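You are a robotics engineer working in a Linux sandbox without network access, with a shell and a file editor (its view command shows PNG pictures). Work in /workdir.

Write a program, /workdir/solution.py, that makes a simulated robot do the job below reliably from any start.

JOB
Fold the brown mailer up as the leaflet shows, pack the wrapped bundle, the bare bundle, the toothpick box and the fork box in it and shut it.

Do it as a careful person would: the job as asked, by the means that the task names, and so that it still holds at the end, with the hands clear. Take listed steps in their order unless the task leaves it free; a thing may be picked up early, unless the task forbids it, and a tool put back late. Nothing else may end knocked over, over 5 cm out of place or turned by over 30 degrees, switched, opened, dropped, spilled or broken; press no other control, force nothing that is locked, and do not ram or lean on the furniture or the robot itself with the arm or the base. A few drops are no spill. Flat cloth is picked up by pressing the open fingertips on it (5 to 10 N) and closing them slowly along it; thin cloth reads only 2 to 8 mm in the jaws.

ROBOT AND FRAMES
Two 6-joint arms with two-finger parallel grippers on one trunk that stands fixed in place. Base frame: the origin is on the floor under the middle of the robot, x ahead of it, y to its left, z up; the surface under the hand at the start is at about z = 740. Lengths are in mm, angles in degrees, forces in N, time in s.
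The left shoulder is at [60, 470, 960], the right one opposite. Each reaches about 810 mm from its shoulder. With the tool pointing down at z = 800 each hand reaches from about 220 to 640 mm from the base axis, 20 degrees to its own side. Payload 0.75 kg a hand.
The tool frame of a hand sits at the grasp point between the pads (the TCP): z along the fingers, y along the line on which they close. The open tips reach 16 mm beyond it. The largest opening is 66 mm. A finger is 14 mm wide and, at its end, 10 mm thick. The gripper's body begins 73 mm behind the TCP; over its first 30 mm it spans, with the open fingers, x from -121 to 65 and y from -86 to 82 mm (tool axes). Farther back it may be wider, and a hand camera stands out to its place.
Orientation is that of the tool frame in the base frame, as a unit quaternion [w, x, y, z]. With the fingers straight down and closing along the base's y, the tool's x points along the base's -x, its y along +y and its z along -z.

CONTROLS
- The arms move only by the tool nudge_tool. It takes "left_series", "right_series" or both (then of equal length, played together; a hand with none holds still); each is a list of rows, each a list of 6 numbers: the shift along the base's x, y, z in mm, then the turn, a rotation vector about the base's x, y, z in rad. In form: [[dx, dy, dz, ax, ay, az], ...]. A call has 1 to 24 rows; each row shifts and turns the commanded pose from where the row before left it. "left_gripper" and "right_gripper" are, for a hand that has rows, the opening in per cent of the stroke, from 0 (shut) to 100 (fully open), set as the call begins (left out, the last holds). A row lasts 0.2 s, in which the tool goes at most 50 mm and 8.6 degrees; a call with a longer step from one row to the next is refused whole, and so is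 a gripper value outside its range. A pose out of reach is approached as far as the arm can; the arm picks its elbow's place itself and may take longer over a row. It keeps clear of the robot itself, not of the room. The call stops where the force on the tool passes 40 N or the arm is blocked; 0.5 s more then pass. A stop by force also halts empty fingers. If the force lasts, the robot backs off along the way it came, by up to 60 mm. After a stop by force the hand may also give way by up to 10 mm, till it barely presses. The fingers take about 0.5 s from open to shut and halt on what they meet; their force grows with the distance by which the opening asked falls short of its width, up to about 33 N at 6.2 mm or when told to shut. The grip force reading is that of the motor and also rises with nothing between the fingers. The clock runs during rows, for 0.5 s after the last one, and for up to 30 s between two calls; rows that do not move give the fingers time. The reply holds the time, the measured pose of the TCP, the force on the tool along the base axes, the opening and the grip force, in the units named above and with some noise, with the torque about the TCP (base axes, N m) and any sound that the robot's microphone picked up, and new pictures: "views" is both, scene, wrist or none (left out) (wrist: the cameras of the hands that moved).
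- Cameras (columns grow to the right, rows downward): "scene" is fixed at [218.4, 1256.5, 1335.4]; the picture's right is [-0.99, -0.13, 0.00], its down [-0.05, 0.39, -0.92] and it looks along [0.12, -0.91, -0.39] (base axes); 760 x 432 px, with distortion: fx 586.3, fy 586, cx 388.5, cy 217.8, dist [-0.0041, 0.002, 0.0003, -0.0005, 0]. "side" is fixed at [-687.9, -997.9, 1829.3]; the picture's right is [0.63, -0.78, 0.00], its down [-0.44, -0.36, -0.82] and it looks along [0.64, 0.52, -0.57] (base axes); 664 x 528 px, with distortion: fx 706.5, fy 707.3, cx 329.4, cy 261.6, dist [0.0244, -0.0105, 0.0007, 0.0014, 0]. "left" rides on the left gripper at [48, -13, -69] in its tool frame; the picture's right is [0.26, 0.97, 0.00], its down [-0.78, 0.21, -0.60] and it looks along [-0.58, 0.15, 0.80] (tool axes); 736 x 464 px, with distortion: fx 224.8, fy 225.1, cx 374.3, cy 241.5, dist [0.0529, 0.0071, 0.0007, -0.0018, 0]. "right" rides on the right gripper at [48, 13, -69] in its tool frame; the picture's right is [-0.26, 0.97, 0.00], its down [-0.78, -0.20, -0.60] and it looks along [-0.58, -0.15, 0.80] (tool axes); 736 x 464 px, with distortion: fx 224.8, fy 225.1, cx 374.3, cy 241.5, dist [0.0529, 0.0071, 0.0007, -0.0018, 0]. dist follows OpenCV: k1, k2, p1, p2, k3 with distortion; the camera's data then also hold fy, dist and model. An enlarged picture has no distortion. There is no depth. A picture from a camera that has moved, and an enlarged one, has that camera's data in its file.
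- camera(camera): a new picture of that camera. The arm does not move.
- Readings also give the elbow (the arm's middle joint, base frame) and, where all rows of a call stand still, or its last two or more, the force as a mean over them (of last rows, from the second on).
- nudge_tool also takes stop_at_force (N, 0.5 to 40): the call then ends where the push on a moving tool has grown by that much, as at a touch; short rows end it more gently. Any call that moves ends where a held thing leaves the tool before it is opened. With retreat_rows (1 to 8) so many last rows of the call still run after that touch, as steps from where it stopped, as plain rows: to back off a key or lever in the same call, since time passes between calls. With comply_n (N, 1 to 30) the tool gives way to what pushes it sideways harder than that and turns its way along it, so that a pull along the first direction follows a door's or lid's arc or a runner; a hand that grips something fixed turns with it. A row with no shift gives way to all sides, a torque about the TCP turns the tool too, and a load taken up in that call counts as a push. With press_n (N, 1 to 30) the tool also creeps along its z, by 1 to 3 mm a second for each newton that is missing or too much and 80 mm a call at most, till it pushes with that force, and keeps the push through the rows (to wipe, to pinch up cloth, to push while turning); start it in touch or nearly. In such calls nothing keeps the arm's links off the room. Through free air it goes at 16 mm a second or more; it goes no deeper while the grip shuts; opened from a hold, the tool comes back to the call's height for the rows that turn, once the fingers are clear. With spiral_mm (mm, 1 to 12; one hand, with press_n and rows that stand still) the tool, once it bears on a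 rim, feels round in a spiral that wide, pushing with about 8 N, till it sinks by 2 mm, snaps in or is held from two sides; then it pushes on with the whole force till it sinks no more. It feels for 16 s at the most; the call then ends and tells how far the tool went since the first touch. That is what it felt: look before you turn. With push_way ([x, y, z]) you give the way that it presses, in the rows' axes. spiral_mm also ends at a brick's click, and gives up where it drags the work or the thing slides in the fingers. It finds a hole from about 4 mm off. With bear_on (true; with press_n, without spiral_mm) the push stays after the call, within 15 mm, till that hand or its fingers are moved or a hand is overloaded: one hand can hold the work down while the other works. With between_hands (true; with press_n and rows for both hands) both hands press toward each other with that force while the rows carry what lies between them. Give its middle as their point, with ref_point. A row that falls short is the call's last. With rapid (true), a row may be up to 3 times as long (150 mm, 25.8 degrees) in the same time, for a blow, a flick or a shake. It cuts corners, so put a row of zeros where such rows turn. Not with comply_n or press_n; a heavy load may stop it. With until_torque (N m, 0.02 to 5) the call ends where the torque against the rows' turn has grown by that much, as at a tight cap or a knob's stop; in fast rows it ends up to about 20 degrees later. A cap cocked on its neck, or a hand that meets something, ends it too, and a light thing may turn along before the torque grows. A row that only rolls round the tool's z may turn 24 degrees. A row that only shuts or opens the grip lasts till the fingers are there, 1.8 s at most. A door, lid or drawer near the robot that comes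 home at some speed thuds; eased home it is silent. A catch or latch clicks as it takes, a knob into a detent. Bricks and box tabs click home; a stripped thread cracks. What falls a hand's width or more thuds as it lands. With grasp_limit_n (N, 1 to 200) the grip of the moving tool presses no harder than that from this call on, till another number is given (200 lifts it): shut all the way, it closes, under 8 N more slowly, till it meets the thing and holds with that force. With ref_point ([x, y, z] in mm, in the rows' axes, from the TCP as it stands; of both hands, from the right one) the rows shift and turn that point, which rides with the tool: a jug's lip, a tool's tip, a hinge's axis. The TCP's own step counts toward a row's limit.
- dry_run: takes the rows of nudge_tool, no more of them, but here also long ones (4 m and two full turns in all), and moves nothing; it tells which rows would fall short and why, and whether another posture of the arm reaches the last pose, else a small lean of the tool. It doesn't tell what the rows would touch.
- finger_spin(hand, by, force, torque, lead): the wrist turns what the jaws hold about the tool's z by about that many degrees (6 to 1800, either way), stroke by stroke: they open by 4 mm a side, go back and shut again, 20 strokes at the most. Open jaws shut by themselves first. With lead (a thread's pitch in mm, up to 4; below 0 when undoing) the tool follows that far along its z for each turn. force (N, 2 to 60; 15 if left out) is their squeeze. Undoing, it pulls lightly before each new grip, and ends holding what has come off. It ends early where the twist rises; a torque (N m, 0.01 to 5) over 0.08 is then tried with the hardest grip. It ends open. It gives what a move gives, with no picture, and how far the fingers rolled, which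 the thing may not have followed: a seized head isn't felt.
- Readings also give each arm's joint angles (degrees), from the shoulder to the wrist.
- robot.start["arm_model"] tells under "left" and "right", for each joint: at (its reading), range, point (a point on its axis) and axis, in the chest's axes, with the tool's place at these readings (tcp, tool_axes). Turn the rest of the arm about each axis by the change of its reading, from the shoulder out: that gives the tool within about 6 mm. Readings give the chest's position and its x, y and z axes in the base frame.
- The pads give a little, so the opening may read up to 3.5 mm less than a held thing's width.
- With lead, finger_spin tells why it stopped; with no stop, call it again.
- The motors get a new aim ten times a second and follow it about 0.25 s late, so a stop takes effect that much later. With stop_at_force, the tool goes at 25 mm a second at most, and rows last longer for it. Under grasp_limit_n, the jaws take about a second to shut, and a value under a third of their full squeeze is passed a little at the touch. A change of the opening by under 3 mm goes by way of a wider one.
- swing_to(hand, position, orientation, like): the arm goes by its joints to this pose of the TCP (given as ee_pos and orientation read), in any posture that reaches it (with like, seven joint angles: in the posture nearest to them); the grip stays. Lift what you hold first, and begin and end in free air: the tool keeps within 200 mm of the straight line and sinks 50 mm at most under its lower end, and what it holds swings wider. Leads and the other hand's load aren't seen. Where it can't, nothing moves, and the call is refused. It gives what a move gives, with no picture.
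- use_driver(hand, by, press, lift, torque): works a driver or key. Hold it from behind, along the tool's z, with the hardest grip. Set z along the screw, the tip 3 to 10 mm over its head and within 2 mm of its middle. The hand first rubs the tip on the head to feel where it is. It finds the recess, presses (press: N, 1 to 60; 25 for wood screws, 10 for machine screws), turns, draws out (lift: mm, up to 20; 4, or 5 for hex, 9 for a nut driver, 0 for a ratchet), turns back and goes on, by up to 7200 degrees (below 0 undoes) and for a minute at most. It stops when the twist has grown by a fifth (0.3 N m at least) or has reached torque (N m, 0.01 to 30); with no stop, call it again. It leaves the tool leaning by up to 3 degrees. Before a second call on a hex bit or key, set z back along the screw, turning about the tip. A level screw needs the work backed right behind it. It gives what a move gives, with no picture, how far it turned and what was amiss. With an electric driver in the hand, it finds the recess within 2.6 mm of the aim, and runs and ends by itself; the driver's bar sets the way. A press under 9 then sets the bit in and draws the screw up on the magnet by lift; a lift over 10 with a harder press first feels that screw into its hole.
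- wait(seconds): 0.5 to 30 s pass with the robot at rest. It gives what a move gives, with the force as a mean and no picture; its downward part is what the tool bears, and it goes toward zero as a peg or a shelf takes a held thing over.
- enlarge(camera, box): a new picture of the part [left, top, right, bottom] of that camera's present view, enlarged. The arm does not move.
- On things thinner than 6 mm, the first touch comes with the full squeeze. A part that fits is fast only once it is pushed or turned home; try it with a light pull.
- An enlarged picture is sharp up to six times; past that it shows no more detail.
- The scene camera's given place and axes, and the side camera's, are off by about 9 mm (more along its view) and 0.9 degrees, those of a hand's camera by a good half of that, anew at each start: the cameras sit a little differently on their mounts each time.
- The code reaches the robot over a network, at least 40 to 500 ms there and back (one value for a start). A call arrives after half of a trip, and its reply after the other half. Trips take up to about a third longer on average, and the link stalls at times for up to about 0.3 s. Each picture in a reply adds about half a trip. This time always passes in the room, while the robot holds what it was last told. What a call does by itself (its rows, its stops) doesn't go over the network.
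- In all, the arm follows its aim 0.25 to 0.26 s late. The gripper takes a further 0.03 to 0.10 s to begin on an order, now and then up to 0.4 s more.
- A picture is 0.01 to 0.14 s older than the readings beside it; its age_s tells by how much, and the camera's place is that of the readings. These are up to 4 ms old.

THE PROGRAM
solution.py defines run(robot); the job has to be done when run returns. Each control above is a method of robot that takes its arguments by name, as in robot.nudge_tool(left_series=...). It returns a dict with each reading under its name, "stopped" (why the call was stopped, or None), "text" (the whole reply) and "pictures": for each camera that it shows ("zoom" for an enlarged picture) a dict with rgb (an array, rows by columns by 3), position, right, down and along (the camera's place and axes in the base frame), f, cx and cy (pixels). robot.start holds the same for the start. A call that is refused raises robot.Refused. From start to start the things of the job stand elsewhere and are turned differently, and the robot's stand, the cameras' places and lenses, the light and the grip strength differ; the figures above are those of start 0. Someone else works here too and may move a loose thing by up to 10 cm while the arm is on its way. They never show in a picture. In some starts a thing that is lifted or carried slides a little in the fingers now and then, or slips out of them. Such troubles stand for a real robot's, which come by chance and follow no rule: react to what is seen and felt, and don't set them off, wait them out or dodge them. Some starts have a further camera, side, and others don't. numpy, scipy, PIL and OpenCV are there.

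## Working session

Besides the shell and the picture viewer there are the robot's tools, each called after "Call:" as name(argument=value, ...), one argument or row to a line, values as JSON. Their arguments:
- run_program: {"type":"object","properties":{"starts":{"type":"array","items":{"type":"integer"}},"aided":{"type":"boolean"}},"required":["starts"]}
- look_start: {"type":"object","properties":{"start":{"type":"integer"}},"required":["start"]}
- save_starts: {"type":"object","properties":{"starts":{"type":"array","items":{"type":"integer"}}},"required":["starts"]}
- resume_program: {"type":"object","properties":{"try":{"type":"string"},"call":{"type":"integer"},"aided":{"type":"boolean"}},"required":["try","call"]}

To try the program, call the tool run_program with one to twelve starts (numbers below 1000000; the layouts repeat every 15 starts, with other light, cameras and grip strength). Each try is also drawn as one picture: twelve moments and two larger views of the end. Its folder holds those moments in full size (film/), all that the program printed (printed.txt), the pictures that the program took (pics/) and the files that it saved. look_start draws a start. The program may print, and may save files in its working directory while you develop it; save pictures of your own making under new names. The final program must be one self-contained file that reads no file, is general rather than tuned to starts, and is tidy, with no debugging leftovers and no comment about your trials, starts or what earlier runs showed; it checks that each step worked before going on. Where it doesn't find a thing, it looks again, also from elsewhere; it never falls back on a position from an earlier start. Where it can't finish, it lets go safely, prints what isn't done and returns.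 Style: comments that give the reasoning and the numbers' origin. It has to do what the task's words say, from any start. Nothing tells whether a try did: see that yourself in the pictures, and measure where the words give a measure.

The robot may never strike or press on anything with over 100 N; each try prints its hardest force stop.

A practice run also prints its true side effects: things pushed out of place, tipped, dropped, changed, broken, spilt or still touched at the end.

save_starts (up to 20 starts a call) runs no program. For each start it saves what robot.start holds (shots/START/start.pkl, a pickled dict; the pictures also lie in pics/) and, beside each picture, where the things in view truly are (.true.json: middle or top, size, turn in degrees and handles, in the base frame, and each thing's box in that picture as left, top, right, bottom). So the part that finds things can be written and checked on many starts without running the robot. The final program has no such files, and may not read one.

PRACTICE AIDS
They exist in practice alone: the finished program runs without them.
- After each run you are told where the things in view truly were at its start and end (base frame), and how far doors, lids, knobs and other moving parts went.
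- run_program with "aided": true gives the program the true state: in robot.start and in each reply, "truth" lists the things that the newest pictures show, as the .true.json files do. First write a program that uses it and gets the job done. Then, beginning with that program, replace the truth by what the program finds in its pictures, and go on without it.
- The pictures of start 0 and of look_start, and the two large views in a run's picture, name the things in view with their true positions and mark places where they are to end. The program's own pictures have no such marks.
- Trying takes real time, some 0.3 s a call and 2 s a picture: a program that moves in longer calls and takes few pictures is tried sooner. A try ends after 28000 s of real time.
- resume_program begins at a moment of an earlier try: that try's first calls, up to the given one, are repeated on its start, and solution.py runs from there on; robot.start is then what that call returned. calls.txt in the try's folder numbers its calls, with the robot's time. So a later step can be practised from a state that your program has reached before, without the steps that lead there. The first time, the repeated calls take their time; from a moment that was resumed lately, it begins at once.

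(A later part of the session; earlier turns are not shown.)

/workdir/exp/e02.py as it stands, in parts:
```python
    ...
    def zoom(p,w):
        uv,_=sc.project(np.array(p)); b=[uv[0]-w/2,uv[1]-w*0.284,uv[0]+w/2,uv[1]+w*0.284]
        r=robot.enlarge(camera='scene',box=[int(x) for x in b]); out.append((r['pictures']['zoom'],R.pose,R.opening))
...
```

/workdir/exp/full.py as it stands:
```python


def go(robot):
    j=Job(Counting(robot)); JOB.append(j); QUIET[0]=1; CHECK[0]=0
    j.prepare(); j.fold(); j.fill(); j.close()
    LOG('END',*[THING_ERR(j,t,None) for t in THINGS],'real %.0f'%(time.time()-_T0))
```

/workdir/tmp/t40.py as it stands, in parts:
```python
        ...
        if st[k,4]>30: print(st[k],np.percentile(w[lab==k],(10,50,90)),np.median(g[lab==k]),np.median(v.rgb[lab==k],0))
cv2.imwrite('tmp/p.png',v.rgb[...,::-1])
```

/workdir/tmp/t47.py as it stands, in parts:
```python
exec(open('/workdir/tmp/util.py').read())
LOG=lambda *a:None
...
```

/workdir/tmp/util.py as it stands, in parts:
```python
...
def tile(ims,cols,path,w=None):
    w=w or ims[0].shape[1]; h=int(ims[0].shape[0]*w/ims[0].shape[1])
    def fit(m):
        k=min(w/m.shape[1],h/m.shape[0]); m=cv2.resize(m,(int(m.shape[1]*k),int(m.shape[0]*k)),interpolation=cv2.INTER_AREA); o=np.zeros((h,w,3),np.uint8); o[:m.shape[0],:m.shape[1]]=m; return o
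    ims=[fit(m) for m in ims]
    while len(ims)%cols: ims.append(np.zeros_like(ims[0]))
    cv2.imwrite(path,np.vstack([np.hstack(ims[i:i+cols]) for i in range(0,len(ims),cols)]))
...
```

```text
truly, at the end (base frame, mm): brown mailer middle [358.0, 43.0, 741.0], turned -87.0 degrees; wrapped bundle middle [397.0, 48.0, 753.0], turned -177.0 degrees; brown mailer inside top [362.0, 43.0, 743.0], turned -87.0 degrees; bare bundle middle [357.0, 38.0, 753.0], turned 2.0 degrees; toothpick box middle [371.0, 103.0, 773.0], turned -89.0 degrees; fork box middle [375.0, -1.0, 773.0], turned 91.0 degrees; brown mailer right wall top middle [365.0, -91.0, 799.0], turned to 84.9 degrees (shut 90.0, open 0.0); brown mailer left wall top middle [351.0, 177.0, 799.0], turned to 87.9 degrees (shut 90.0, open 0.0); brown mailer left front ear middle [317.0, 175.0, 771.0], turned to 89.4 degrees (shut 90.0, open 0.0); brown mailer right front ear middle [331.0, -93.0, 771.0], turned to 89.4 degrees (shut 90.0, open 0.0); brown mailer right lid wing middle [366.0, -83.0, 775.0], turned to 88.9 degrees (shut 90.0, open 0.0); brown mailer left lid wing middle [352.0, 168.0, 775.0], turned to 93.0 degrees (shut 90.0, open 0.0); brown mailer right outer wall middle [366.0, -94.0, 770.0], turned to 89.5 degrees (shut 90.0, open 0.0); brown mailer right inner wall middle [365.0, -87.0, 771.0], turned to 94.3 degrees (shut 90.0, open 0.0); brown mailer left outer wall middle [351.0, 180.0, 770.0], turned to 89.5 degrees (shut 90.0, open 0.0); brown mailer left inner wall middle [351.0, 173.0, 771.0], turned to 91.3 degrees (shut 90.0, open 0.0)
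truly, parts that move: brown mailer right outer wall turns from 90 (shut) to 0 (open) degrees: 0 at the start, 0 to 91.3 on the way, 89.5 at the end; brown mailer right wall top turns from 90 (shut) to 0 (open) degrees: 0 at the start, 0 to 87.7 on the way, 84.9 at the end; brown mailer right front ear turns from 90 (shut) to 0 (open) degrees: -0 at the start, -0 to 131.9 on the way, 89.4 at the end; brown mailer right inner wall turns from 90 (shut) to 0 (open) degrees: 0 at the start, 0 to 111.8 on the way, 94.3 at the end; brown mailer left outer wall turns from 90 (shut) to 0 (open) degrees: 0 at the start, 0 to 90 on the way, 89.5 at the end; brown mailer left wall top turns from 90 (shut) to 0 (open) degrees: 0 at the start, 0 to 93 on the way, 87.9 at the end; brown mailer right back ear turns from 90 (shut) to 0 (open) degrees: 0 at the start, -0.3 to 139.8 on the way, 89.5 at the end; brown mailer left front ear turns from 90 (shut) to 0 (open) degrees: -0 at the start, -0 to 130.3 on the way, 89.4 at the end

start 337: the program ran to its end; ended at 1571 s after 506 calls; force stops 0; side effects: none; picture: runs/084_start337/film.png
truly, at the start (base frame, mm): brown mailer middle [409.0, 1.0, 741.0], turned -89.0 degrees; wrapped bundle middle [488.0, 278.0, 750.0], turned -105.0 degrees; brown mailer inside top [413.0, 1.0, 743.0], turned -89.0 degrees; bare bundle middle [414.0, -310.0, 750.0], turned -84.0 degrees; toothpick box middle [399.0, 434.0, 750.0], turned -28.0 degrees; fork box middle [407.0, -387.0, 750.0], turned 22.0 degrees; brown mailer right wall top middle [411.0, -197.0, 741.0], turned to 0.0 degrees (shut 90.0, open 0.0); brown mailer right outer wall middle [411.0, -165.0, 741.0], turned to 0.0 degrees (shut 90.0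, open 0.0); brown mailer right front ear middle [328.0, -158.0, 741.0], turned to -0.0 degrees (shut 90.0, open 0.0); brown mailer right inner wall middle [411.0, -228.0, 741.0], turned to 0.0 degrees (shut 90.0, open 0.0); brown mailer left front ear middle [325.0, 158.0, 741.0], turned to -0.0 degrees (shut 90.0, open 0.0); brown mailer left outer wall middle [408.0, 167.0, 741.0], turned to 0.0 degrees (shut 90.0, open 0.0); brown mailer right back ear middle [493.0, -157.0, 741.0], turned to 0.0 degrees (shut 90.0, open 0.0); brown mailer front wall middle [325.0, 0.0, 741.0], turned to -0.0 degrees (shut 90.0, open 0.0); brown mailer left wall top middle [407.0, 199.0, 741.0], turned to 0.0 degrees (shut 90.0, open 0.0); brown mailer left inner wall middle [407.0, 230.0, 741.0], turned to 0.0 degrees (shut 90.0, open 0.0)
truly, at the end (base frame, mm): brown mailer middle [349.0, 38.0, 741.0], turned -86.0 degrees; wrapped bundle middle [389.0, 40.0, 753.0], turned -176.0 degrees; brown mailer inside top [353.0, 38.0, 743.0], turned -86.0 degrees; bare bundle middle [347.0, 34.0, 753.0], turned 3.0 degrees; toothpick box middle [361.0, 98.0, 773.0], turned -86.0 degrees; fork box middle [370.0, -3.0, 773.0], turned 94.0 degrees; brown mailer left wall top middle [340.0, 172.0, 799.0], turned to 88.8 degrees (shut 90.0, open 0.0); brown mailer right wall top middle [358.0, -96.0, 799.0], turned to 80.7 degrees (shut 90.0, open 0.0); brown mailer left front ear middle [306.0, 169.0, 771.0], turned to 89.4 degrees (shut 90.0, open 0.0); brown mailer right front ear middle [324.0, -98.0, 771.0], turned to 89.4 degrees (shut 90.0, open 0.0); brown mailer left lid wing middle [341.0, 161.0, 775.0], turned to 97.0 degrees (shut 90.0, open 0.0); brown mailer left outer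 wall middle [340.0, 175.0, 770.0], turned to 89.5 degrees (shut 90.0, open 0.0); brown mailer left inner wall middle [340.0, 168.0, 771.0], turned to 90.5 degrees (shut 90.0, open 0.0); brown mailer right lid wing middle [358.0, -88.0, 775.0], turned to 88.9 degrees (shut 90.0, open 0.0); brown mailer right outer wall middle [358.0, -99.0, 770.0], turned to 89.6 degrees (shut 90.0, open 0.0); brown mailer right inner wall middle [358.0, -92.0, 772.0], turned to 98.5 degrees (shut 90.0, open 0.0)
truly, parts that move: brown mailer right wall top turns from 90 (shut) to 0 (open) degrees: 0 at the start, 0 to 82.3 on the way, 80.7 at the end; brown mailer right outer wall turns from 90 (shut) to 0 (open) degrees: 0 at the start, 0 to 91.2 on the way, 89.6 at the end; brown mailer right front ear turns from 90 (shut) to 0 (open) degrees: -0 at the start, -0 to 131.9 on the way, 89.4 at the end; brown mailer right inner wall turns from 90 (shut) to 0 (open) degrees: 0 at the start, 0 to 111 on the way, 98.5 at the end; brown mailer left front ear turns from 90 (shut) to 0 (open) degrees: -0 at the start, -0 to 132.4 on the way, 89.4 at the end; brown mailer left outer wall turns from 90 (shut) to 0 (open) degrees: 0 at the start, 0 to 90.3 on the way, 89.5 at the end; brown mailer right back ear turns from 90 (shut) to 0 (open) degrees: 0 at the start, 0 to 138.9 on the way, 89.5 at the end; brown mailer front wall turns from 90 (shut) to 0 (open) degrees: -0 at the start, -0 to 130.8 on the way, 84 at the end

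start 338: the program ran to its end; ended at 1355 s after 451 calls; force stops 0; side effects: none; picture: runs/084_start338/film.png
truly, at the start (base frame, mm): brown mailer middle [362.0, 15.0, 741.0], turned -82.0 degrees; wrapped bundle middle [416.0, 317.0, 750.0], turned -105.0 degrees; brown mailer inside top [366.0, 15.0, 743.0], turned -82.0 degrees; bare bundle middle [493.0, -303.0, 750.0], turned -83.0 degrees; toothpick box middle [379.0, 445.0, 750.0], turned 5.0 degrees; fork box middle [455.0, -371.0, 750.0], turned -2.0 degrees; brown mailer right front ear middle [301.0, -153.0, 741.0], turned to -0.0 degrees (shut 90.0, open 0.0); brown mailer right outer wall middle [384.0, -150.0, 741.0], turned to 0.0 degrees (shut 90.0, open 0.0); brown mailer right wall top middle [388.0, -181.0, 741.0], turned to 0.0 degrees (shut 90.0, open 0.0); brown mailer right inner wall middle [393.0, -212.0, 741.0], turned to 0.0 degrees (shut 90.0, open 0.0); brown mailer front wall middle [279.0, 4.0, 741.0], turned to -0.0 degrees (shut 90.0, open 0.0); brown mailer right back ear middle [465.0, -131.0, 741.0], turned to 0.0 degrees (shut 90.0, open 0.0); brown mailer left outer wall middle [339.0, 179.0, 741.0], turned to 0.0 degrees (shut 90.0, open 0.0); brown mailer left front ear middle [259.0, 161.0, 741.0], turned to -0.0 degrees (shut 90.0, open 0.0); brown mailer left wall top middle [335.0, 211.0, 741.0], turned to 0.0 degrees (shut 90.0, open 0.0); brown mailer back wall middle [445.0, 26.0, 741.0], turned to -0.0 degrees (shut 90.0, open 0.0)
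truly, at the end (base frame, mm): brown mailer middle [357.0, 30.0, 741.0], turned -88.0 degrees; wrapped bundle middle [397.0, 30.0, 753.0], turned -178.0 degrees; brown mailer inside top [361.0, 30.0, 743.0], turned -88.0 degrees; bare bundle middle [356.0, 28.0, 753.0], turned 1.0 degrees; toothpick box middle [372.0, 88.0, 773.0], turned -89.0 degrees; fork box middle [373.0, -14.0, 773.0], turned 92.0 degrees; brown mailer left wall top middle [352.0, 164.0, 799.0], turned to 89.1 degrees (shut 90.0, open 0.0); brown mailer right wall top middle [361.0, -104.0, 799.0], turned to 84.3 degrees (shut 90.0, open 0.0); brown mailer left front ear middle [318.0, 163.0, 771.0], turned to 89.4 degrees (shut 90.0, open 0.0); brown mailer right front ear middle [327.0, -106.0, 771.0], turned to 89.4 degrees (shut 90.0, open 0.0); brown mailer left lid wing middle [353.0, 156.0, 775.0], turned to 88.9 degrees (shut 90.0, open 0.0); brown mailer left outer wall middle [352.0, 167.0, 770.0], turned to 89.5 degrees (shut 90.0, open 0.0); brown mailer left inner wall middle [352.0, 160.0, 771.0], turned to 90.2 degrees (shut 90.0, open 0.0); brown mailer right lid wing middle [361.0, -97.0, 775.0], turned to 88.9 degrees (shut 90.0, open 0.0); brown mailer right outer wall middle [361.0, -108.0, 770.0], turned to 89.5 degrees (shut 90.0, open 0.0); brown mailer right inner wall middle [361.0, -101.0, 771.0], turned to 94.9 degrees (shut 90.0, open 0.0)
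truly, parts that move: brown mailer right front ear turns from 90 (shut) to 0 (open) degrees: -0 at the start, -0 to 132.3 on the way, 89.4 at the end; brown mailer right outer wall turns from 90 (shut) to 0 (open) degrees: 0 at the start, 0 to 91.4 on the way, 89.5 at the end; brown mailer right wall top turns from 90 (shut) to 0 (open) degrees: 0 at the start, 0 to 85.9 on the way, 84.3 at the end; brown mailer right inner wall turns from 90 (shut) to 0 (open) degrees: 0 at the start, 0 to 112.2 on the way, 94.9 at the end; brown mailer front wall turns from 90 (shut) to 0 (open) degrees: -0 at the start, -0 to 131.1 on the way, 84 at the end; brown mailer right back ear turns from 90 (shut) to 0 (open) degrees: 0 at the start, -0.1 to 139.2 on the way, 89.5 at the end; brown mailer left outer wall turns from 90 (shut) to 0 (open) degrees: 0 at the start, 0 to 89.8 on the way, 89.5 at the end; brown mailer left front ear turns from 90 (shut) to 0 (open) degrees: -0 at the start, -0 to 133.1 on the way, 89.4 at the end

start 339: the program ran to its end; ended at 1457 s after 480 calls; force stops 0; side effects: none; picture: runs/084_start339/film.png
truly, at the start (base frame, mm): brown mailer middle [370.0, 33.0, 741.0], turned -100.0 degrees; wrapped bundle middle [472.0, 348.0, 750.0], turned -86.0 degrees; brown mailer inside top [374.0, 32.0, 743.0], turned -100.0 degrees; bare bundle middle [412.0, -275.0, 750.0], turned -78.0 degrees; toothpick box middle [310.0, 455.0, 750.0], turned -4.0 degrees; fork box middle [390.0, -369.0, 750.0], turned -3.0 degrees; brown mailer left outer wall middle [399.0, 196.0, 741.0], turned to 0.0 degrees (shut 90.0, open 0.0); brown mailer left wall top middle [405.0, 228.0, 741.0], turned to 0.0 degrees (shut 90.0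, open 0.0); brown mailer left front ear middle [317.0, 203.0, 741.0], turned to -0.0 degrees (shut 90.0, open 0.0); brown mailer left inner wall middle [410.0, 258.0, 741.0], turned to 0.0 degrees (shut 90.0, open 0.0); brown mailer left back ear middle [479.0, 174.0, 741.0], turned to 0.0 degrees (shut 90.0, open 0.0); brown mailer front wall middle [288.0, 47.0, 741.0], turned to -0.0 degrees (shut 90.0, open 0.0); brown mailer right front ear middle [261.0, -109.0, 741.0], turned to -0.0 degrees (shut 90.0, open 0.0); brown mailer back wall middle [453.0, 18.0, 741.0], turned to -0.0 degrees (shut 90.0, open 0.0); brown mailer left lid wing middle [561.0, 148.0, 741.0], turned to 0.0 degrees (shut 90.0, open 0.0); brown mailer right outer wall middle [341.0, -131.0, 741.0], turned to 0.0 degrees (shut 90.0, open 0.0)
truly, at the end (base frame, mm): brown mailer middle [354.0, 34.0, 741.0], turned -86.0 degrees; wrapped bundle middle [394.0, 33.0, 753.0], turned -176.0 degrees; brown mailer inside top [358.0, 34.0, 743.0], turned -86.0 degrees; bare bundle middle [352.0, 32.0, 753.0], turned 4.0 degrees; toothpick box middle [366.0, 91.0, 773.0], turned -87.0 degrees; fork box middle [370.0, -11.0, 773.0], turned 94.0 degrees; brown mailer left wall top middle [344.0, 168.0, 799.0], turned to 88.0 degrees (shut 90.0, open 0.0); brown mailer right wall top middle [364.0, -100.0, 799.0], turned to 79.2 degrees (shut 90.0, open 0.0); brown mailer left front ear middle [310.0, 165.0, 771.0], turned to 89.4 degrees (shut 90.0, open 0.0); brown mailer right front ear middle [331.0, -102.0, 771.0], turned to 89.5 degrees (shut 90.0, open 0.0); brown mailer left lid wing middle [345.0, 160.0, 775.0], turned to 88.9 degrees (shut 90.0, open 0.0); brown mailer left outer wall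 middle [344.0, 171.0, 770.0], turned to 89.5 degrees (shut 90.0, open 0.0); brown mailer left inner wall middle [344.0, 164.0, 771.0], turned to 91.3 degrees (shut 90.0, open 0.0); brown mailer right lid wing middle [364.0, -92.0, 775.0], turned to 88.9 degrees (shut 90.0, open 0.0); brown mailer right inner wall middle [364.0, -96.0, 772.0], turned to 99.9 degrees (shut 90.0, open 0.0); brown mailer right outer wall middle [365.0, -103.0, 770.0], turned to 89.6 degrees (shut 90.0, open 0.0)
truly, parts that move: brown mailer left outer wall turns from 90 (shut) to 0 (open) degrees: 0 at the start, 0 to 90.3 on the way, 89.5 at the end; brown mailer left wall top turns from 90 (shut) to 0 (open) degrees: 0 at the start, 0 to 93.4 on the way, 88 at the end; brown mailer left front ear turns from 90 (shut) to 0 (open) degrees: -0 at the start, -0 to 129.6 on the way, 89.4 at the end; brown mailer left inner wall turns from 90 (shut) to 0 (open) degrees: 0 at the start, 0 to 107.4 on the way, 91.3 at the end; brown mailer left back ear turns from 90 (shut) to 0 (open) degrees: 0 at the start, -0.6 to 136.5 on the way, 89.5 at the end; brown mailer front wall turns from 90 (shut) to 0 (open) degrees: -0 at the start, -0 to 130.4 on the way, 84.5 at the end; brown mailer right front ear turns from 90 (shut) to 0 (open) degrees: -0 at the start, -0 to 134.1 on the way, 89.5 at the end; brown mailer back wall turns from 90 (shut) to 0 (open) degrees: -0 at the start, -0 to 91.4 on the way, 91.3 at the end

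start 340: the program ran to its end; ended at 1693 s after 529 calls; force stops 0; side effects: none; picture: runs/084_start340/film.png
truly, at the start (base frame, mm): brown mailer middle [389.0, 60.0, 741.0], turned -104.0 degrees; wrapped bundle middle [438.0, 356.0, 750.0], turned -86.0 degrees; brown mailer inside top [393.0, 59.0, 743.0], turned -104.0 degrees; bare bundle middle [535.0, -312.0, 750.0], turned -96.0 degrees; toothpick box middle [331.0, 457.0, 750.0], turned -25.0 degrees; fork box middle [341.0, -411.0, 750.0], turned 4.0 degrees; brown mailer right wall top middle [343.0, -132.0, 741.0], turned to 0.0 degrees (shut 90.0, open 0.0); brown mailer right outer wall middle [350.0, -101.0, 741.0], turned to 0.0 degrees (shut 90.0, open 0.0); brown mailer right inner wall middle [335.0, -162.0, 741.0], turned to 0.0 degrees (shut 90.0, open 0.0); brown mailer right front ear middle [271.0, -74.0, 741.0], turned to -0.0 degrees (shut 90.0, open 0.0); brown mailer right back ear middle [432.0, -113.0, 741.0], turned to 0.0 degrees (shut 90.0, open 0.0); brown mailer right lid wing middle [517.0, -122.0, 741.0], turned to 0.0 degrees (shut 90.0, open 0.0); brown mailer front wall middle [307.0, 80.0, 741.0], turned to -0.0 degrees (shut 90.0, open 0.0); brown mailer back wall middle [471.0, 41.0, 741.0], turned to -0.0 degrees (shut 90.0, open 0.0); brown mailer left front ear middle [345.0, 234.0, 741.0], turned to -0.0 degrees (shut 90.0, open 0.0); brown mailer left outer wall middle [428.0, 222.0, 741.0], turned to 0.0 degrees (shut 90.0, open 0.0)
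truly, at the end (base frame, mm): brown mailer middle [350.0, 32.0, 741.0], turned -88.0 degrees; wrapped bundle middle [385.0, 33.0, 753.0], turned -175.0 degrees; brown mailer inside top [354.0, 32.0, 743.0], turned -88.0 degrees; bare bundle middle [348.0, 27.0, 753.0], turned 2.0 degrees; toothpick box middle [362.0, 89.0, 773.0], turned -88.0 degrees; fork box middle [368.0, -11.0, 773.0], turned 94.0 degrees; brown mailer right wall top middle [355.0, -102.0, 799.0], turned to 79.9 degrees (shut 90.0, open 0.0); brown mailer left wall top middle [344.0, 166.0, 799.0], turned to 86.9 degrees (shut 90.0, open 0.0); brown mailer right front ear middle [320.0, -104.0, 771.0], turned to 89.4 degrees (shut 90.0, open 0.0); brown mailer left front ear middle [310.0, 164.0, 771.0], turned to 89.8 degrees (shut 90.0, open 0.0); brown mailer right lid wing middle [355.0, -93.0, 775.0], turned to 92.1 degrees (shut 90.0, open 0.0); brown mailer left lid wing middle [345.0, 158.0, 775.0], turned to 88.9 degrees (shut 90.0, open 0.0); brown mailer right outer wall middle [355.0, -106.0, 770.0], turned to 89.6 degrees (shut 90.0, open 0.0); brown mailer right inner wall middle [355.0, -99.0, 772.0], turned to 99.2 degrees (shut 90.0, open 0.0); brown mailer left outer wall middle [344.0, 169.0, 770.0], turned to 89.5 degrees (shut 90.0, open 0.0); brown mailer left inner wall middle [345.0, 162.0, 771.0], turned to 92.4 degrees (shut 90.0, open 0.0)
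truly, parts that move: brown mailer right wall top turns from 90 (shut) to 0 (open) degrees: 0 at the start, 0 to 82.1 on the way, 79.9 at the end; brown mailer right outer wall turns from 90 (shut) to 0 (open) degrees: 0 at the start, 0 to 90.4 on the way, 89.6 at the end; brown mailer right inner wall turns from 90 (shut) to 0 (open) degrees: 0 at the start, 0 to 110.4 on the way, 99.2 at the end; brown mailer right front ear turns from 90 (shut) to 0 (open) degrees: -0 at the start, -0 to 133.4 on the way, 89.4 at the end; brown mailer right back ear turns from 90 (shut) to 0 (open) degrees: 0 at the start, 0 to 137.9 on the way, 89.5 at the end; brown mailer right lid wing turns from 90 (shut) to 0 (open) degrees: 0 at the start, 0 to 154.3 on the way, 92.1 at the end; brown mailer front wall turns from 90 (shut) to 0 (open) degrees: -0 at the start, -0 to 130.9 on the way, 83.5 at the end; brown mailer back wall turns from 90 (shut) to 0 (open) degrees: -0 at the start, -0 to 91.4 on the way, 91.3 at the end

start 341: the program ran to its end; ended at 1357 s after 482 calls; force stops 0; side effects: none; picture: runs/084_start341/film.png
truly, at the start (base frame, mm): brown mailer middle [375.0, 36.0, 741.0], turned -88.0 degrees; wrapped bundle middle [442.0, 320.0, 750.0], turned -114.0 degrees; brown mailer inside top [379.0, 37.0, 743.0], turned -88.0 degrees; bare bundle middle [519.0, -213.0, 750.0], turned -70.0 degrees; toothpick box middle [456.0, 453.0, 750.0], turned -21.0 degrees; fork box middle [508.0, -319.0, 750.0], turned -12.0 degrees; brown mailer right outer wall middle [381.0, -129.0, 741.0], turned to 0.0 degrees (shut 90.0, open 0.0); brown mailer right wall top middle [383.0, -161.0, 741.0], turned to 0.0 degrees (shut 90.0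, open 0.0); brown mailer right inner wall middle [384.0, -193.0, 741.0], turned to 0.0 degrees (shut 90.0, open 0.0); brown mailer right back ear middle [464.0, -119.0, 741.0], turned to 0.0 degrees (shut 90.0, open 0.0); brown mailer right front ear middle [298.0, -125.0, 741.0], turned to -0.0 degrees (shut 90.0, open 0.0); brown mailer left front ear middle [287.0, 192.0, 741.0], turned to -0.0 degrees (shut 90.0, open 0.0); brown mailer left outer wall middle [369.0, 202.0, 741.0], turned to 0.0 degrees (shut 90.0, open 0.0); brown mailer right lid wing middle [548.0, -104.0, 741.0], turned to 0.0 degrees (shut 90.0, open 0.0); brown mailer left wall top middle [368.0, 234.0, 741.0], turned to 0.0 degrees (shut 90.0, open 0.0); brown mailer left inner wall middle [367.0, 265.0, 741.0], turned to 0.0 degrees (shut 90.0, open 0.0)
truly, at the end (base frame, mm): brown mailer middle [351.0, 38.0, 741.0], turned -86.0 degrees; wrapped bundle middle [391.0, 40.0, 753.0], turned -176.0 degrees; brown mailer inside top [355.0, 39.0, 743.0], turned -86.0 degrees; bare bundle middle [350.0, 35.0, 753.0], turned 3.0 degrees; toothpick box middle [365.0, 99.0, 773.0], turned -88.0 degrees; fork box middle [370.0, -5.0, 773.0], turned 94.0 degrees; brown mailer right wall top middle [361.0, -95.0, 799.0], turned to 79.3 degrees (shut 90.0, open 0.0); brown mailer left wall top middle [342.0, 172.0, 799.0], turned to 86.7 degrees (shut 90.0, open 0.0); brown mailer left front ear middle [308.0, 170.0, 771.0], turned to 89.4 degrees (shut 90.0, open 0.0); brown mailer right front ear middle [326.0, -98.0, 771.0], turned to 89.5 degrees (shut 90.0, open 0.0); brown mailer left lid wing middle [343.0, 164.0, 775.0], turned to 90.8 degrees (shut 90.0, open 0.0); brown mailer right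 lid wing middle [360.0, -88.0, 775.0], turned to 88.9 degrees (shut 90.0, open 0.0); brown mailer left outer wall middle [342.0, 176.0, 770.0], turned to 89.5 degrees (shut 90.0, open 0.0); brown mailer right inner wall middle [360.0, -92.0, 772.0], turned to 99.9 degrees (shut 90.0, open 0.0); brown mailer right outer wall middle [361.0, -99.0, 770.0], turned to 89.6 degrees (shut 90.0, open 0.0); brown mailer left inner wall middle [342.0, 169.0, 771.0], turned to 92.6 degrees (shut 90.0, open 0.0)
truly, parts that move: brown mailer right outer wall turns from 90 (shut) to 0 (open) degrees: 0 at the start, 0 to 90.4 on the way, 89.6 at the end; brown mailer right wall top turns from 90 (shut) to 0 (open) degrees: 0 at the start, 0 to 81.7 on the way, 79.3 at the end; brown mailer right inner wall turns from 90 (shut) to 0 (open) degrees: 0 at the start, 0 to 111.5 on the way, 99.9 at the end; brown mailer right back ear turns from 90 (shut) to 0 (open) degrees: 0 at the start, -0.1 to 139.7 on the way, 89.5 at the end; brown mailer right front ear turns from 90 (shut) to 0 (open) degrees: -0 at the start, -0 to 133.5 on the way, 89.5 at the end; brown mailer left front ear turns from 90 (shut) to 0 (open) degrees: -0 at the start, -0 to 131.9 on the way, 89.4 at the end; brown mailer left outer wall turns from 90 (shut) to 0 (open) degrees: 0 at the start, 0 to 89.8 on the way, 89.5 at the end; brown mailer right lid wing turns from 90 (shut) to 0 (open) degrees: 0 at the start, 0 to 143.1 on the way, 88.9 at the end

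start 342: the program ran to its end; ended at 1341 s after 479 calls; force stops 0; side effects: none; picture: runs/084_start342/film.png
truly, at the start (base frame, mm): brown mailer middle [355.0, 32.0, 741.0], turned -105.0 degrees; wrapped bundle middle [401.0, 352.0, 750.0], turned -95.0 degrees; brown mailer inside top [358.0, 31.0, 743.0], turned -105.0 degrees; bare bundle middle [521.0, -320.0, 750.0], turned -86.0 degrees; toothpick box middle [345.0, 469.0, 750.0], turned -34.0 degrees; fork box middle [434.0, -434.0, 750.0], turned -26.0 degrees; brown mailer right outer wall middle [311.0, -128.0, 741.0], turned to 0.0 degrees (shut 90.0, open 0.0); brown mailer right back ear middle [393.0, -142.0, 741.0], turned to 0.0 degrees (shut 90.0, open 0.0); brown mailer right wall top middle [303.0, -159.0, 741.0], turned to 0.0 degrees (shut 90.0, open 0.0); brown mailer right inner wall middle [294.0, -189.0, 741.0], turned to 0.0 degrees (shut 90.0, open 0.0); brown mailer right front ear middle [233.0, -99.0, 741.0], turned to -0.0 degrees (shut 90.0, open 0.0); brown mailer back wall middle [436.0, 10.0, 741.0], turned to -0.0 degrees (shut 90.0, open 0.0); brown mailer right lid wing middle [477.0, -153.0, 741.0], turned to 0.0 degrees (shut 90.0, open 0.0); brown mailer left front ear middle [317.0, 207.0, 741.0], turned to -0.0 degrees (shut 90.0, open 0.0); brown mailer left outer wall middle [398.0, 192.0, 741.0], turned to 0.0 degrees (shut 90.0, open 0.0); brown mailer left wall top middle [407.0, 223.0, 741.0], turned to 0.0 degrees (shut 90.0, open 0.0)
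truly, at the end (base frame, mm): brown mailer middle [356.0, 42.0, 741.0], turned -84.0 degrees; wrapped bundle middle [394.0, 44.0, 753.0], turned -175.0 degrees; brown mailer inside top [360.0, 43.0, 743.0], turned -84.0 degrees; bare bundle middle [352.0, 36.0, 753.0], turned 5.0 degrees; toothpick box middle [364.0, 100.0, 773.0], turned -84.0 degrees; fork box middle [375.0, -1.0, 773.0], turned 94.0 degrees; brown mailer left wall top middle [342.0, 176.0, 799.0], turned to 87.3 degrees (shut 90.0, open 0.0); brown mailer right wall top middle [370.0, -91.0, 799.0], turned to 79.5 degrees (shut 90.0, open 0.0); brown mailer left front ear middle [308.0, 172.0, 771.0], turned to 89.4 degrees (shut 90.0, open 0.0); brown mailer right front ear middle [336.0, -95.0, 771.0], turned to 89.5 degrees (shut 90.0, open 0.0); brown mailer left lid wing middle [344.0, 168.0, 775.0], turned to 88.9 degrees (shut 90.0, open 0.0); brown mailer left outer wall middle [342.0, 179.0, 770.0], turned to 89.5 degrees (shut 90.0, open 0.0); brown mailer left inner wall middle [343.0, 172.0, 771.0], turned to 92.0 degrees (shut 90.0, open 0.0); brown mailer right lid wing middle [369.0, -84.0, 775.0], turned to 88.9 degrees (shut 90.0, open 0.0); brown mailer right inner wall middle [369.0, -88.0, 772.0], turned to 99.6 degrees (shut 90.0, open 0.0); brown mailer right outer wall middle [370.0, -95.0, 770.0], turned to 89.6 degrees (shut 90.0, open 0.0)
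truly, parts that move: brown mailer right outer wall turns from 90 (shut) to 0 (open) degrees: 0 at the start, 0 to 90.4 on the way, 89.6 at the end; brown mailer right back ear turns from 90 (shut) to 0 (open) degrees: 0 at the start, -0.2 to 135.4 on the way, 89.5 at the end; brown mailer right wall top turns from 90 (shut) to 0 (open) degrees: 0 at the start, -0.1 to 81.5 on the way, 79.5 at the end; brown mailer right inner wall turns from 90 (shut) to 0 (open) degrees: 0 at the start, -0.1 to 109.9 on the way, 99.6 at the end; brown mailer right front ear turns from 90 (shut) to 0 (open) degrees: -0 at the start, -0 to 131.5 on the way, 89.5 at the end; brown mailer back wall turns from 90 (shut) to 0 (open) degrees: -0 at the start, -0 to 91.4 on the way, 91.3 at the end; brown mailer right lid wing turns from 90 (shut) to 0 (open) degrees: 0 at the start, 0 to 142.4 on the way, 88.9 at the end; brown mailer left front ear turns from 90 (shut) to 0 (open) degrees: -0 at the start, -0 to 130.1 on the way, 89.4 at the end
```

```bash
cd /workdir; for d in runs/084_*; do echo "== $d"; grep -E 'HALT|TROUBLE|END|STOPPED|again|STEP shut|Trace' $d/log.txt | cut -c1-170; done
```

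```text
== runs/084_start331
STEP shut the lid t=977
  #438 t=1297.5 L [-38.0 -94.8 70.2] err [7.5 3.2 -0.5] F [-1 1 0] op 43.4 R [64.1 -105.5 4.5] err [0.7 -0.8 -2.0] F [-4 -5 3] STOPPED stopped in row 5 (left hand): the h
END true [32 -1 13] yaw -177 tilt 0 true [-2  0 13] yaw 2 tilt 0 true [13 60 33] yaw -87 tilt 0 true [ 11 -44  33] yaw 94 tilt 0 real 2177
== runs/084_start332
STEP shut the lid t=939
  #466 t=1321.7 L [-41.1 -92.0 67.0] err [2.8 6.0 -3.4] F [6 -15 4] op 41.9 R [62.8 -107.0 3.5] err [1.1 -1.2 -3.0] F [-2 -2 2] STOPPED stopped in row 5 (left hand): the 
END true [33 -3 13] yaw -177 tilt 0 true [-10  -8  13] yaw 2 tilt 0 true [ 0 61 33] yaw -88 tilt 0 true [ 11 -44  33] yaw 92 tilt 0 real 2328
== runs/084_start333
STEP shut the lid t=968
  #439 t=1287.6 L [-40.0 -96.8 69.1] err [2.9 1.2 -0.1] F [-3 4 0] op 42.3 R [62.9 -106.8 2.3] err [-1.1 -2.3 -4.2] F [-2 -1 2] STOPPED stopped in row 5 (left hand): the 
END true [28  3 13] yaw -176 tilt 0 true [-12   1  13] yaw 4 tilt 0 true [ 5 63 33] yaw -86 tilt 0 true [  6 -38  33] yaw 94 tilt 0 real 2179
== runs/084_start334
STEP shut the lid t=920
  #466 t=1299.9 L [-30.3 -98.8 72.4] err [9.3 -0.8 5.8] F [5 -11 4] op 41.9 R [65.8 -104.3 4.5] err [-0.4 0.1 -2.0] F [1 0 1] STOPPED stopped in row 1 (left hand): the he
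END true [36 -2 13] yaw -176 tilt 0 true [-7 -3 13] yaw 4 tilt 0 true [12 59 33] yaw -86 tilt 0 true [  8 -45  33] yaw 95 tilt 0 real 2208
== runs/084_start335
STEP shut the lid t=992
END true [37  1 13] yaw -176 tilt 0 true [-5 -2 13] yaw 3 tilt 0 true [18 60 33] yaw -87 tilt 0 true [ 14 -42  33] yaw 94 tilt 0 real 2405
== runs/084_start336
STEP shut the lid t=926
  #462 t=1330.4 L [-37.0 -95.1 71.1] err [4.6 2.9 1.7] F [1 -2 1] op 41.9 R [62.4 -109.7 3.6] err [0.8 -2.3 -2.9] F [4 1 2] STOPPED stopped in row 5 (left hand): the held
END true [34  1 13] yaw -177 tilt 0 true [-6 -7 13] yaw 2 tilt 0 true [11 57 33] yaw -89 tilt 0 true [  9 -47  33] yaw 91 tilt 0 real 2248
== runs/084_start337
STEP shut the lid t=1008
  #490 t=1508.0 L [-34.5 -95.7 64.6] err [5.7 2.3 -2.0] F [-3 7 0] op 41.9 R [64.3 -103.3 3.9] err [1.4 -1.3 -2.6] F [14 7 1] STOPPED stopped in row 5 (left hand): the he
END true [29 -1 13] yaw -176 tilt 0 true [-13  -4  13] yaw 3 tilt 0 true [ 5 59 33] yaw -86 tilt 0 true [  7 -43  33] yaw 94 tilt 0 real 2454
== runs/084_start338
STEP shut the lid t=988
  #435 t=1294.7 L [-33.2 -98.1 68.4] err [2.7 -0.1 -0.6] F [2 -4 1] op 41.6 R [64.6 -103.7 5.3] err [1.1 -2.0 -1.2] F [2 1 1] STOPPED stopped in row 5 (left hand): the he
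END true [30 -6 13] yaw -178 tilt 0 true [-11  -6  13] yaw 1 tilt 0 true [ 8 53 33] yaw -89 tilt 0 true [  4 -48  33] yaw 92 tilt 0 real 2225
== runs/084_start339
STEP shut the lid t=997
  #465 t=1397.5 L [-38.5 -95.5 68.3] err [8.0 2.5 1.5] F [0 1 1] op 41.7 R [63.6 -107.9 2.7] err [1.0 -2.1 -3.8] F [9 5 2] STOPPED stopped in row 5 (left hand): the held 
END true [33 -7 13] yaw -176 tilt 0 true [-9 -5 13] yaw 4 tilt 0 true [10 53 33] yaw -87 tilt 0 true [  5 -49  33] yaw 94 tilt 0 real 2410
== runs/084_start340
STEP shut the lid t=1034
  #510 t=1623.0 L [-26.6 -97.1 74.8] err [12.5 0.9 9.8] F [-4 11 0] op 43.5 R [65.5 -101.3 4.6] err [-0.2 -0.6 -1.9] F [-1 -1 1] STOPPED stopped in row 3 (left hand): the
  #512 t=1627.3 L [-34.1 -93.0 63.7] err [7.4 5.0 -6.8] F [7 -17 3] op 42.9 R [65.4 -101.4 4.6] err [-0.3 -0.7 -1.9] F [0 1 1] STOPPED stopped in row 5 (left hand): the h
END true [31  0 13] yaw -175 tilt 0 true [-7 -4 13] yaw 2 tilt 0 true [10 57 33] yaw -88 tilt 0 true [ 12 -43  33] yaw 94 tilt 0 real 2668
== runs/084_start341
STEP shut the lid t=918
  #462 t=1291.7 L [-18.9 -94.3 80.1] err [16.7 3.7 10.6] F [1 -6 2] op 43.4 R [64.6 -109.3 3.5] err [1.2 -2.3 -3.0] F [-3 -3 1] STOPPED stopped in row 2 (left hand): the 
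  #463 t=1293.0 L [-19.4 -94.8 78.3] err [16.1 3.2 8.8] F [-2 5 2] op 43.7 R [64.4 -109.4 3.6] err [1.0 -2.3 -2.9] F [-3 -2 0] STOPPED stopped in row 4 (left hand): the h
  #468 t=1301.9 L [-48.1 -93.1 68.1] err [2.9 4.9 -5.4] F [6 -13 4] op 42.2 R [64.2 -109.5 3.6] err [0.8 -2.4 -2.9] F [-3 -2 3] STOPPED stopped in row 5 (left hand): the 
END true [38 -1 13] yaw -176 tilt 0 true [-3 -2 13] yaw 3 tilt 0 true [17 60 33] yaw -88 tilt 0 true [ 14 -44  33] yaw 94 tilt 0 real 2294
== runs/084_start342
STEP shut the lid t=911
  #465 t=1286.5 L [-47.3 -95.8 64.5] err [2.6 2.2 0.1] F [7 -14 3] op 41.9 R [63.5 -109.4 3.0] err [-1.4 -1.5 -3.5] F [-3 -2 1] STOPPED stopped in row 5 (left hand): the 
END true [38  0 13] yaw -175 tilt 0 true [-5 -4 13] yaw 5 tilt 0 true [14 59 33] yaw -84 tilt 0 true [ 14 -43  33] yaw 94 tilt 0 real 2201
```

```bash
cd /workdir; cp solution.py bak/c13a/solution_084.py; ls runs/084_start341/film; for n in 341 340; do sed -n '/^pinch.*/h;/CK/h;/miss\|LOOK\|crossed\|err/H;${x;p}' runs/084_start$n/log.txt >/dev/null; grep -A32 'lid bent' runs/084_start$n/log.txt | cut -c1-130 | grep -v STOPPED; done
```

```text
00_0s.png
01_42s.png
02_72s.png
03_137s.png
04_228s.png
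05_313s.png
06_458s.png
07_569s.png
08_784s.png
09_1074s.png
10_1193s.png
11_1357s.png
lid bent Rwing=88 Ltop=87 | 358,35,741/4/0
LOOK #443 0.004 [359.5 36.5] 4.5 err [-0.4 -1.3] -0.1 lid=32/30 tuck=51/54 Rtop=84/79 Rinner=95/100 | Rwing=85 back=91 lid=30 tuck
CK 443 real 2131
 miss [4.1 -0.7 7.0] strain [2.9 4.9] Rwing=87 lid=37 tuck=61
 miss [-0.4 -1.6 -1.3] strain [2.6 3.9] tuck=62
 miss [-2.3 -2.4 -3.5] strain [1.0 1.5] lid=40 tuck=65 | 361,38,741/5/0
 miss [1.2 -2.5 0.6] strain [1.8 1.9] Rwing=88 lid=44 tuck=70
 miss [-1.1 -0.6 -2.3] strain [1.0 0.3] tuck=79 | 360,37,742/6/0
 miss [-1.3 -0.4 -2.6] strain [0.2 -1.5] lid=46 tuck=87 | 360,37,741/6/0
 miss [-0.8 -0.3 -3.2] strain [-0.4 -3.7] lid=47 tuck=94
 miss [-1.2 -0.5 -2.0] strain [-1.2 -5.1] lid=49 tuck=104
LOOK #454 0.002 [361.4 39.0] 5.6 err [0.9 2.2] -0.9 lid=51/49 tuck=102/104 Rtop=84/79 Rinner=95/100 | 
 miss [3.5 1.0 1.1] strain [1.2 -4.4] lid=52 tuck=109
 miss [2.8 0.9 -0.1] strain [3.2 -4.4] 
 miss [0.5 1.0 3.3] strain [3.6 -2.1] lid=57 tuck=116
 miss [0.4 0.9 2.5] strain [3.9 -0.4] lid=59
 miss [-1.8 -0.4 1.7] strain [2.6 0.8] lid=58 tuck=109 | 360,37,741/5/0
 miss [-8.3 -2.8 -2.1] strain [-3.2 -0.6] tuck=132 | 360,39,741/5/0
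 miss [-8.0 -3.8 -3.6] strain [-8.9 -3.2] tuck=125 | 361,40,741/5/0
  #462 t=1291.7 L [-18.9 -94.3 80.1] err [16.7 3.7 10.6] F [1 -6 2] op 43.4 R [64.6 -109.3 3.5] err [1.2 -2.3 -3.0] F [-3 -3 1] ST
  #463 t=1293.0 L [-19.4 -94.8 78.3] err [16.1 3.2 8.8] F [-2 5 2] op 43.7 R [64.4 -109.4 3.6] err [1.0 -2.3 -2.9] F [-3 -2 0] STO
 miss [-4.5 -3.0 0.4] strain [-12.0 -2.9] Rwing=88 lid=68
crossed
 miss [2.0 -5.8 2.8] strain [-10.6 -0.9] lid=72 tuck=115 | 356,41,741/4/0
 miss [1.9 -6.2 2.9] strain [-9.3 1.1] lid=75 tuck=110 | 354,41,741/4/0
 miss [4.1 -5.6 2.0] strain [-6.4 2.5] lid=77 tuck=97 | 352,40,741/4/0
  #468 t=1301.9 L [-48.1 -93.1 68.1] err [2.9 4.9 -5.4] F [6 -13 4] op 42.2 R [64.2 -109.5 3.6] err [0.8 -2.4 -2.9] F [-3 -2 3] ST
 miss [4.2 -4.8 2.6] strain [-3.5 4.3] 
err [-2.5 1.6 -1.8] lid=91 tuck=88 | 351,39,741/4/0
LOOK #482 0.000 [353.0 37.7] 4.4 err [0.9 -0.7] -0.2 lid=86/91 tuck=88/88 Rtop=84/79 Rinner=95/100 | | 351,38,741/4/0
CK 482 real 2294
END true [38 -1 13] yaw -176 tilt 0 true [-3 -2 13] yaw 3 tilt 0 true [17 60 33] yaw -88 tilt 0 true [ 14 -44  33] yaw 94 tilt 0 r
lid bent | 354,27,741/3/0
LOOK #491 0.000 [357.7 28.9] 4.0 err [0.7 -1.8] 0.1 lid=35/33 tuck=52/54 Ltop=82/87 | back=88 lid=33 tuck=54 | 354,30,741/4/0
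CK 491 real 2456
 miss [0.6 1.0 -3.8] strain [0.4 -2.7] lid=37 tuck=56
 miss [2.0 1.7 4.1] strain [1.8 0.2] lid=42 tuck=66 | 355,29,741/4/0
 miss [1.6 1.3 3.0] strain [2.9 2.3] lid=44 tuck=70
 miss [-0.8 1.2 -1.8] strain [2.3 1.0] tuck=75
 miss [-3.1 2.1 -2.8] strain [0.2 -0.9] tuck=84 | 355,29,742/5/0
 miss [-0.6 1.7 -0.9] strain [-0.2 -1.5] lid=48 tuck=87 | 356,29,741/4/0
 miss [-2.2 1.5 0.4] strain [-1.8 -1.2] lid=49 tuck=97
 miss [-0.8 1.2 -3.4] strain [-2.3 -3.6] tuck=99
LOOK #502 0.000 [360.5 28.1] 4.4 err [1.4 -1.9] 0.2 lid=49/49 tuck=101/99 Ltop=82/87 | 
 miss [-4.5 -1.3 -3.2] strain [-5.5 -5.9] lid=48 tuck=115 | 356,30,742/4/0
 miss [-5.6 -0.9 -0.5] strain [-9.4 -6.2] lid=51 tuck=119 | 356,30,741/4/0
 miss [-4.1 -0.6 -2.5] strain [-12.3 -8.0] back=88 lid=54 tuck=116 | 356,29,741/4/0
 miss [-1.4 -0.8 -0.6] strain [-13.2 -8.4] back=90 lid=58 tuck=115
 miss [0.0 -0.8 0.5] strain [-13.2 -8.0] lid=62
 miss [0.4 -0.7 0.3] strain [-12.9 -7.8] back=90 lid=65 | 356,30,741/4/0
 miss [0.9 -0.8 0.2] strain [-12.3 -7.7] lid=67
  #510 t=1623.0 L [-26.6 -97.1 74.8] err [12.5 0.9 9.8] F [-4 11 0] op 43.5 R [65.5 -101.3 4.6] err [-0.2 -0.6 -1.9] F [-1 -1 1] S
 miss [3.4 -1.5 7.4] strain [-10.0 -2.5] lid=76 tuck=108
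crossed
  #512 t=1627.3 L [-34.1 -93.0 63.7] err [7.4 5.0 -6.8] F [7 -17 3] op 42.9 R [65.4 -101.4 4.6] err [-0.3 -0.7 -1.9] F [0 1 1] STO
 miss [4.8 -5.0 8.7] strain [-6.6 3.6] tuck=104 | 354,32,742/3/0
 miss [1.3 -7.3 4.2] strain [-5.7 6.5] front=83 lid=81 tuck=102 | 350,34,745/3/4
 miss [3.7 -7.1 3.4] strain [-3.1 8.9] Rfront_ear=90 lid=79 tuck=96 | 350,33,741/2/0
 miss [3.2 -6.2 1.5] strain [-0.8 10.0] lid=80 | 349,31,741/2/0
err [-2.1 1.3 -1.2] lid=91 tuck=88 | 349,32,741/2/0
LOOK #529 0.000 [354.4 31.5] 2.2 err [1.7 -0.9] 0.0 lid=92/91 tuck=86/88 Ltop=82/87 | Lfront_ear=90 | 350,32,741/2/0
CK 529 real 2668
END true [31  0 13] yaw -175 tilt 0 true [-7 -4 13] yaw 2 tilt 0 true [10 57 33] yaw -88 tilt 0 true [ 12 -43  33] yaw 94 tilt 0 r
```

```bash
cd /workdir; for d in runs/084_*; do echo -n "${d: -3} "; grep -E 'wing 1[0-9][0-9]\.' $d/log.txt | awk '{printf "%s%s ",substr($1,1,1),$3}'; grep -E '^LOOK.*lid=' $d/log.txt | grep -oE '(lid|tuck)=[0-9-]+/[0-9-]+' | tr '\n' ' '; grep -B1 crossed $d/log.txt | grep -oE 'strain \[.*\]' | tr '\n' ' '; grep MOVED $d/log.txt | cut -c1-30 | tr '\n' ' '; echo; done
```

```text
331 r135.00 l135.00 lid=29/30 tuck=51/53 lid=49/49 tuck=109/108 lid=90/91 tuck=88/88 strain [-2.7 -4.1] 
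332 r135.00 l135.00 r147.05 lid=30/29 tuck=52/55 lid=50/50 tuck=101/109 lid=89/91 tuck=88/88 strain [1.6 -1.3] 
333 r135.00 l135.00 lid=26/27 tuck=54/57 lid=46/46 tuck=110/108 lid=87/91 tuck=89/88 strain [-0.3 -4.4]   MOVED bare bundle t=39 [422.   MOVED bare bundle t=41 [485. 
334 r135.00 l135.00 r153.77 lid=33/32 tuck=51/53 lid=54/53 tuck=100/96 lid=88/93 tuck=88/86 strain [6.3 -6.4]   MOVED wrapped bundle t=773 [ 
335 r135.00 l135.00 r147.03 lid=31/29 tuck=53/54 lid=51/51 tuck=103/102 lid=85/91 tuck=89/88 strain [4.1 -0.3]   MOVED bare bundle t=505 [467   MOVED bare bundle t=507 [505 
336 r135.00 l135.00 l142.99 lid=30/28 tuck=54/56 lid=47/48 tuck=101/107 lid=86/91 tuck=89/88 strain [0.9 -5.2] 
337 r135.00 l135.00 r142.48 l142.38 lid=27/28 tuck=55/57 lid=45/45 tuck=107/105 lid=85/91 tuck=88/88 strain [-4.7 -10.7] 
338 r135.00 l135.00 lid=32/29 tuck=52/55 lid=43/44 tuck=100/104 lid=86/91 tuck=88/88 strain [-0.3 -7.9] 
339 r135.00 l135.00 r144.55 lid=29/30 tuck=52/54 lid=49/50 tuck=112/110 lid=86/91 tuck=87/88 strain [-6.9 -11.9] 
340 r135.00 l135.00 r144.96 l144.21 r156.21 lid=35/33 tuck=52/54 lid=49/49 tuck=101/99 lid=92/91 tuck=86/88 strain [-10.0 -2.5] 
341 r135.00 l135.00 r144.14 lid=32/30 tuck=51/54 lid=51/49 tuck=102/104 lid=86/91 tuck=88/88 strain [-12.0 -2.9] 
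342 r135.00 l135.00 r142.12 lid=31/31 tuck=54/54 lid=52/51 tuck=108/109 lid=90/91 tuck=88/88 strain [-1.0 -7.6] 
```

```bash
cd /workdir; python3 - <<'E'
exec(open('/workdir/tmp/util.py').read())
ims=[]
for d in sorted(glob.glob('runs/084_*')):
    im=cv2.imread(sorted(glob.glob(d+'/pics/*zoom.png'))[-1]); cv2.putText(im,d[-3:],(5,40),0,1.4,(0,0,255),3); ims.append(im)
tile(ims,4,'tmp/p.png',400)
E
for n in 340 337 334; do grep -E 'wing 1[0-9][0-9]\.|^LOOK.*wing=' runs/084_start$n/log.txt | sed -E 's/\[[^]]*\]//g; s/(L|R)(top|inner)=[0-9/]+//g' | cut -c1-110; echo; done
```

```text
right wing 135.00   Rwing=139 back=87 lid=-4 | 358,32,741/4/0
LOOK #359 0.007  3.9 err  0.1 back=87/86  Rwing=86/83 | Rwing=83 lid=-1 | 358,31,741/4/0
LOOK #364 0.015  3.9 err  0.2  Rwing=83/83 | 
left wing 135.00 back=88   Lback_ear=90 Lwing=140 lid=-4 | 357,30,741/4/0
LOOK #387 0.004  3.9 err  0.2 back=89/88 Lwing=84/83  |   Lwing=83 lid=-0
LOOK #392 0.011  4.0 err  0.2 Lwing=83/83  | 
right wing 144.96 Rwing=139 back=86 lid=-4 | 356,30,741/4/0
LOOK #412 0.006  3.8 err  -0.1 back=87/86  Rwing=84/83 | Rwing=83 lid=-0 | 356,31,741/4/0
LOOK #417 0.015  3.9 err  0.0  Rwing=82/83 | 
left wing 144.21 back=84 Lwing=148 lid=-4 | 355,30,741/4/0
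LOOK #439 0.008  3.9 err  0.1 back=85/84 Lwing=84/89  | Lwing=89 lid=-1 | 355,29,741/4/0
LOOK #444 0.016  4.0 err  0.2 Lwing=90/89  | 
right wing 156.21 Rwing=154 back=84 lid=-6 | 355,30,741/4/0
LOOK #464 0.009  3.9 err  0.2 back=85/84  Rwing=89/92 | Rwing=92 lid=-1
LOOK #469 0.012  3.9 err  0.1  Rwing=92/92 | 

right wing 135.00   Rwing=140 back=86 lid=-4 | 351,34,741/4/0
LOOK #362 0.001  4.5 err  0.2 back=86/86   Rwing=86/84 | Rwing=84 lid=-1
LOOK #367 0.003  4.5 err  0.3   Rwing=85/84 | 
left wing 135.00   Lwing=139 lid=-4 | 351,33,741/4/0
LOOK #390 0.002  4.5 err  0.0 back=87/86 Lwing=85/83   | Lwing=83 lid=-1
LOOK #395 0.004  4.6 err  0.3 Lwing=85/83   | 
right wing 142.48 Rwing=148 back=84 lid=-4
LOOK #415 0.001  4.5 err  0.1 back=86/84   Rwing=87/88 | Rwing=88 lid=-1
LOOK #420 0.001  4.6 err  0.1   Rwing=89/88 | 
left wing 142.38 Lwing=162 lid=-5 | 350,33,741/4/0
LOOK #442 0.001  4.5 err  -0.1 back=85/84 Lwing=86/97   | Lwing=97 lid=-1 | 350,32,741/4/0
LOOK #447 0.001  4.6 err  0.1 Lwing=99/97   | 

right wing 135.00   Rwing=130 lid=-4
LOOK #364 0.040  3.3 err  -0.1 back=85/84  Rwing=85/77 | Rwing=77 lid=0
LOOK #369 0.012  3.4 err  -0.1  Rwing=78/77 | 
left wing 135.00    back=87 Lwing=150 lid=-4
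LOOK #392 0.027  3.3 err  -0.2 back=88/87 Lwing=89/90 |  Lwing=90 lid=-1 | 358,34,741/4/0
LOOK #397 0.007  3.5 err  0.0 Lwing=92/90 | 
right wing 153.77 back=84 Rwing=159 lid=-5
LOOK #417 0.040  3.5 err  0.1 back=85/84 Rwing=85/95 | Rwing=95 lid=-1 | 357,35,741/4/0
LOOK #422 0.009  3.5 err  -0.0 Rwing=95/95 | 
```

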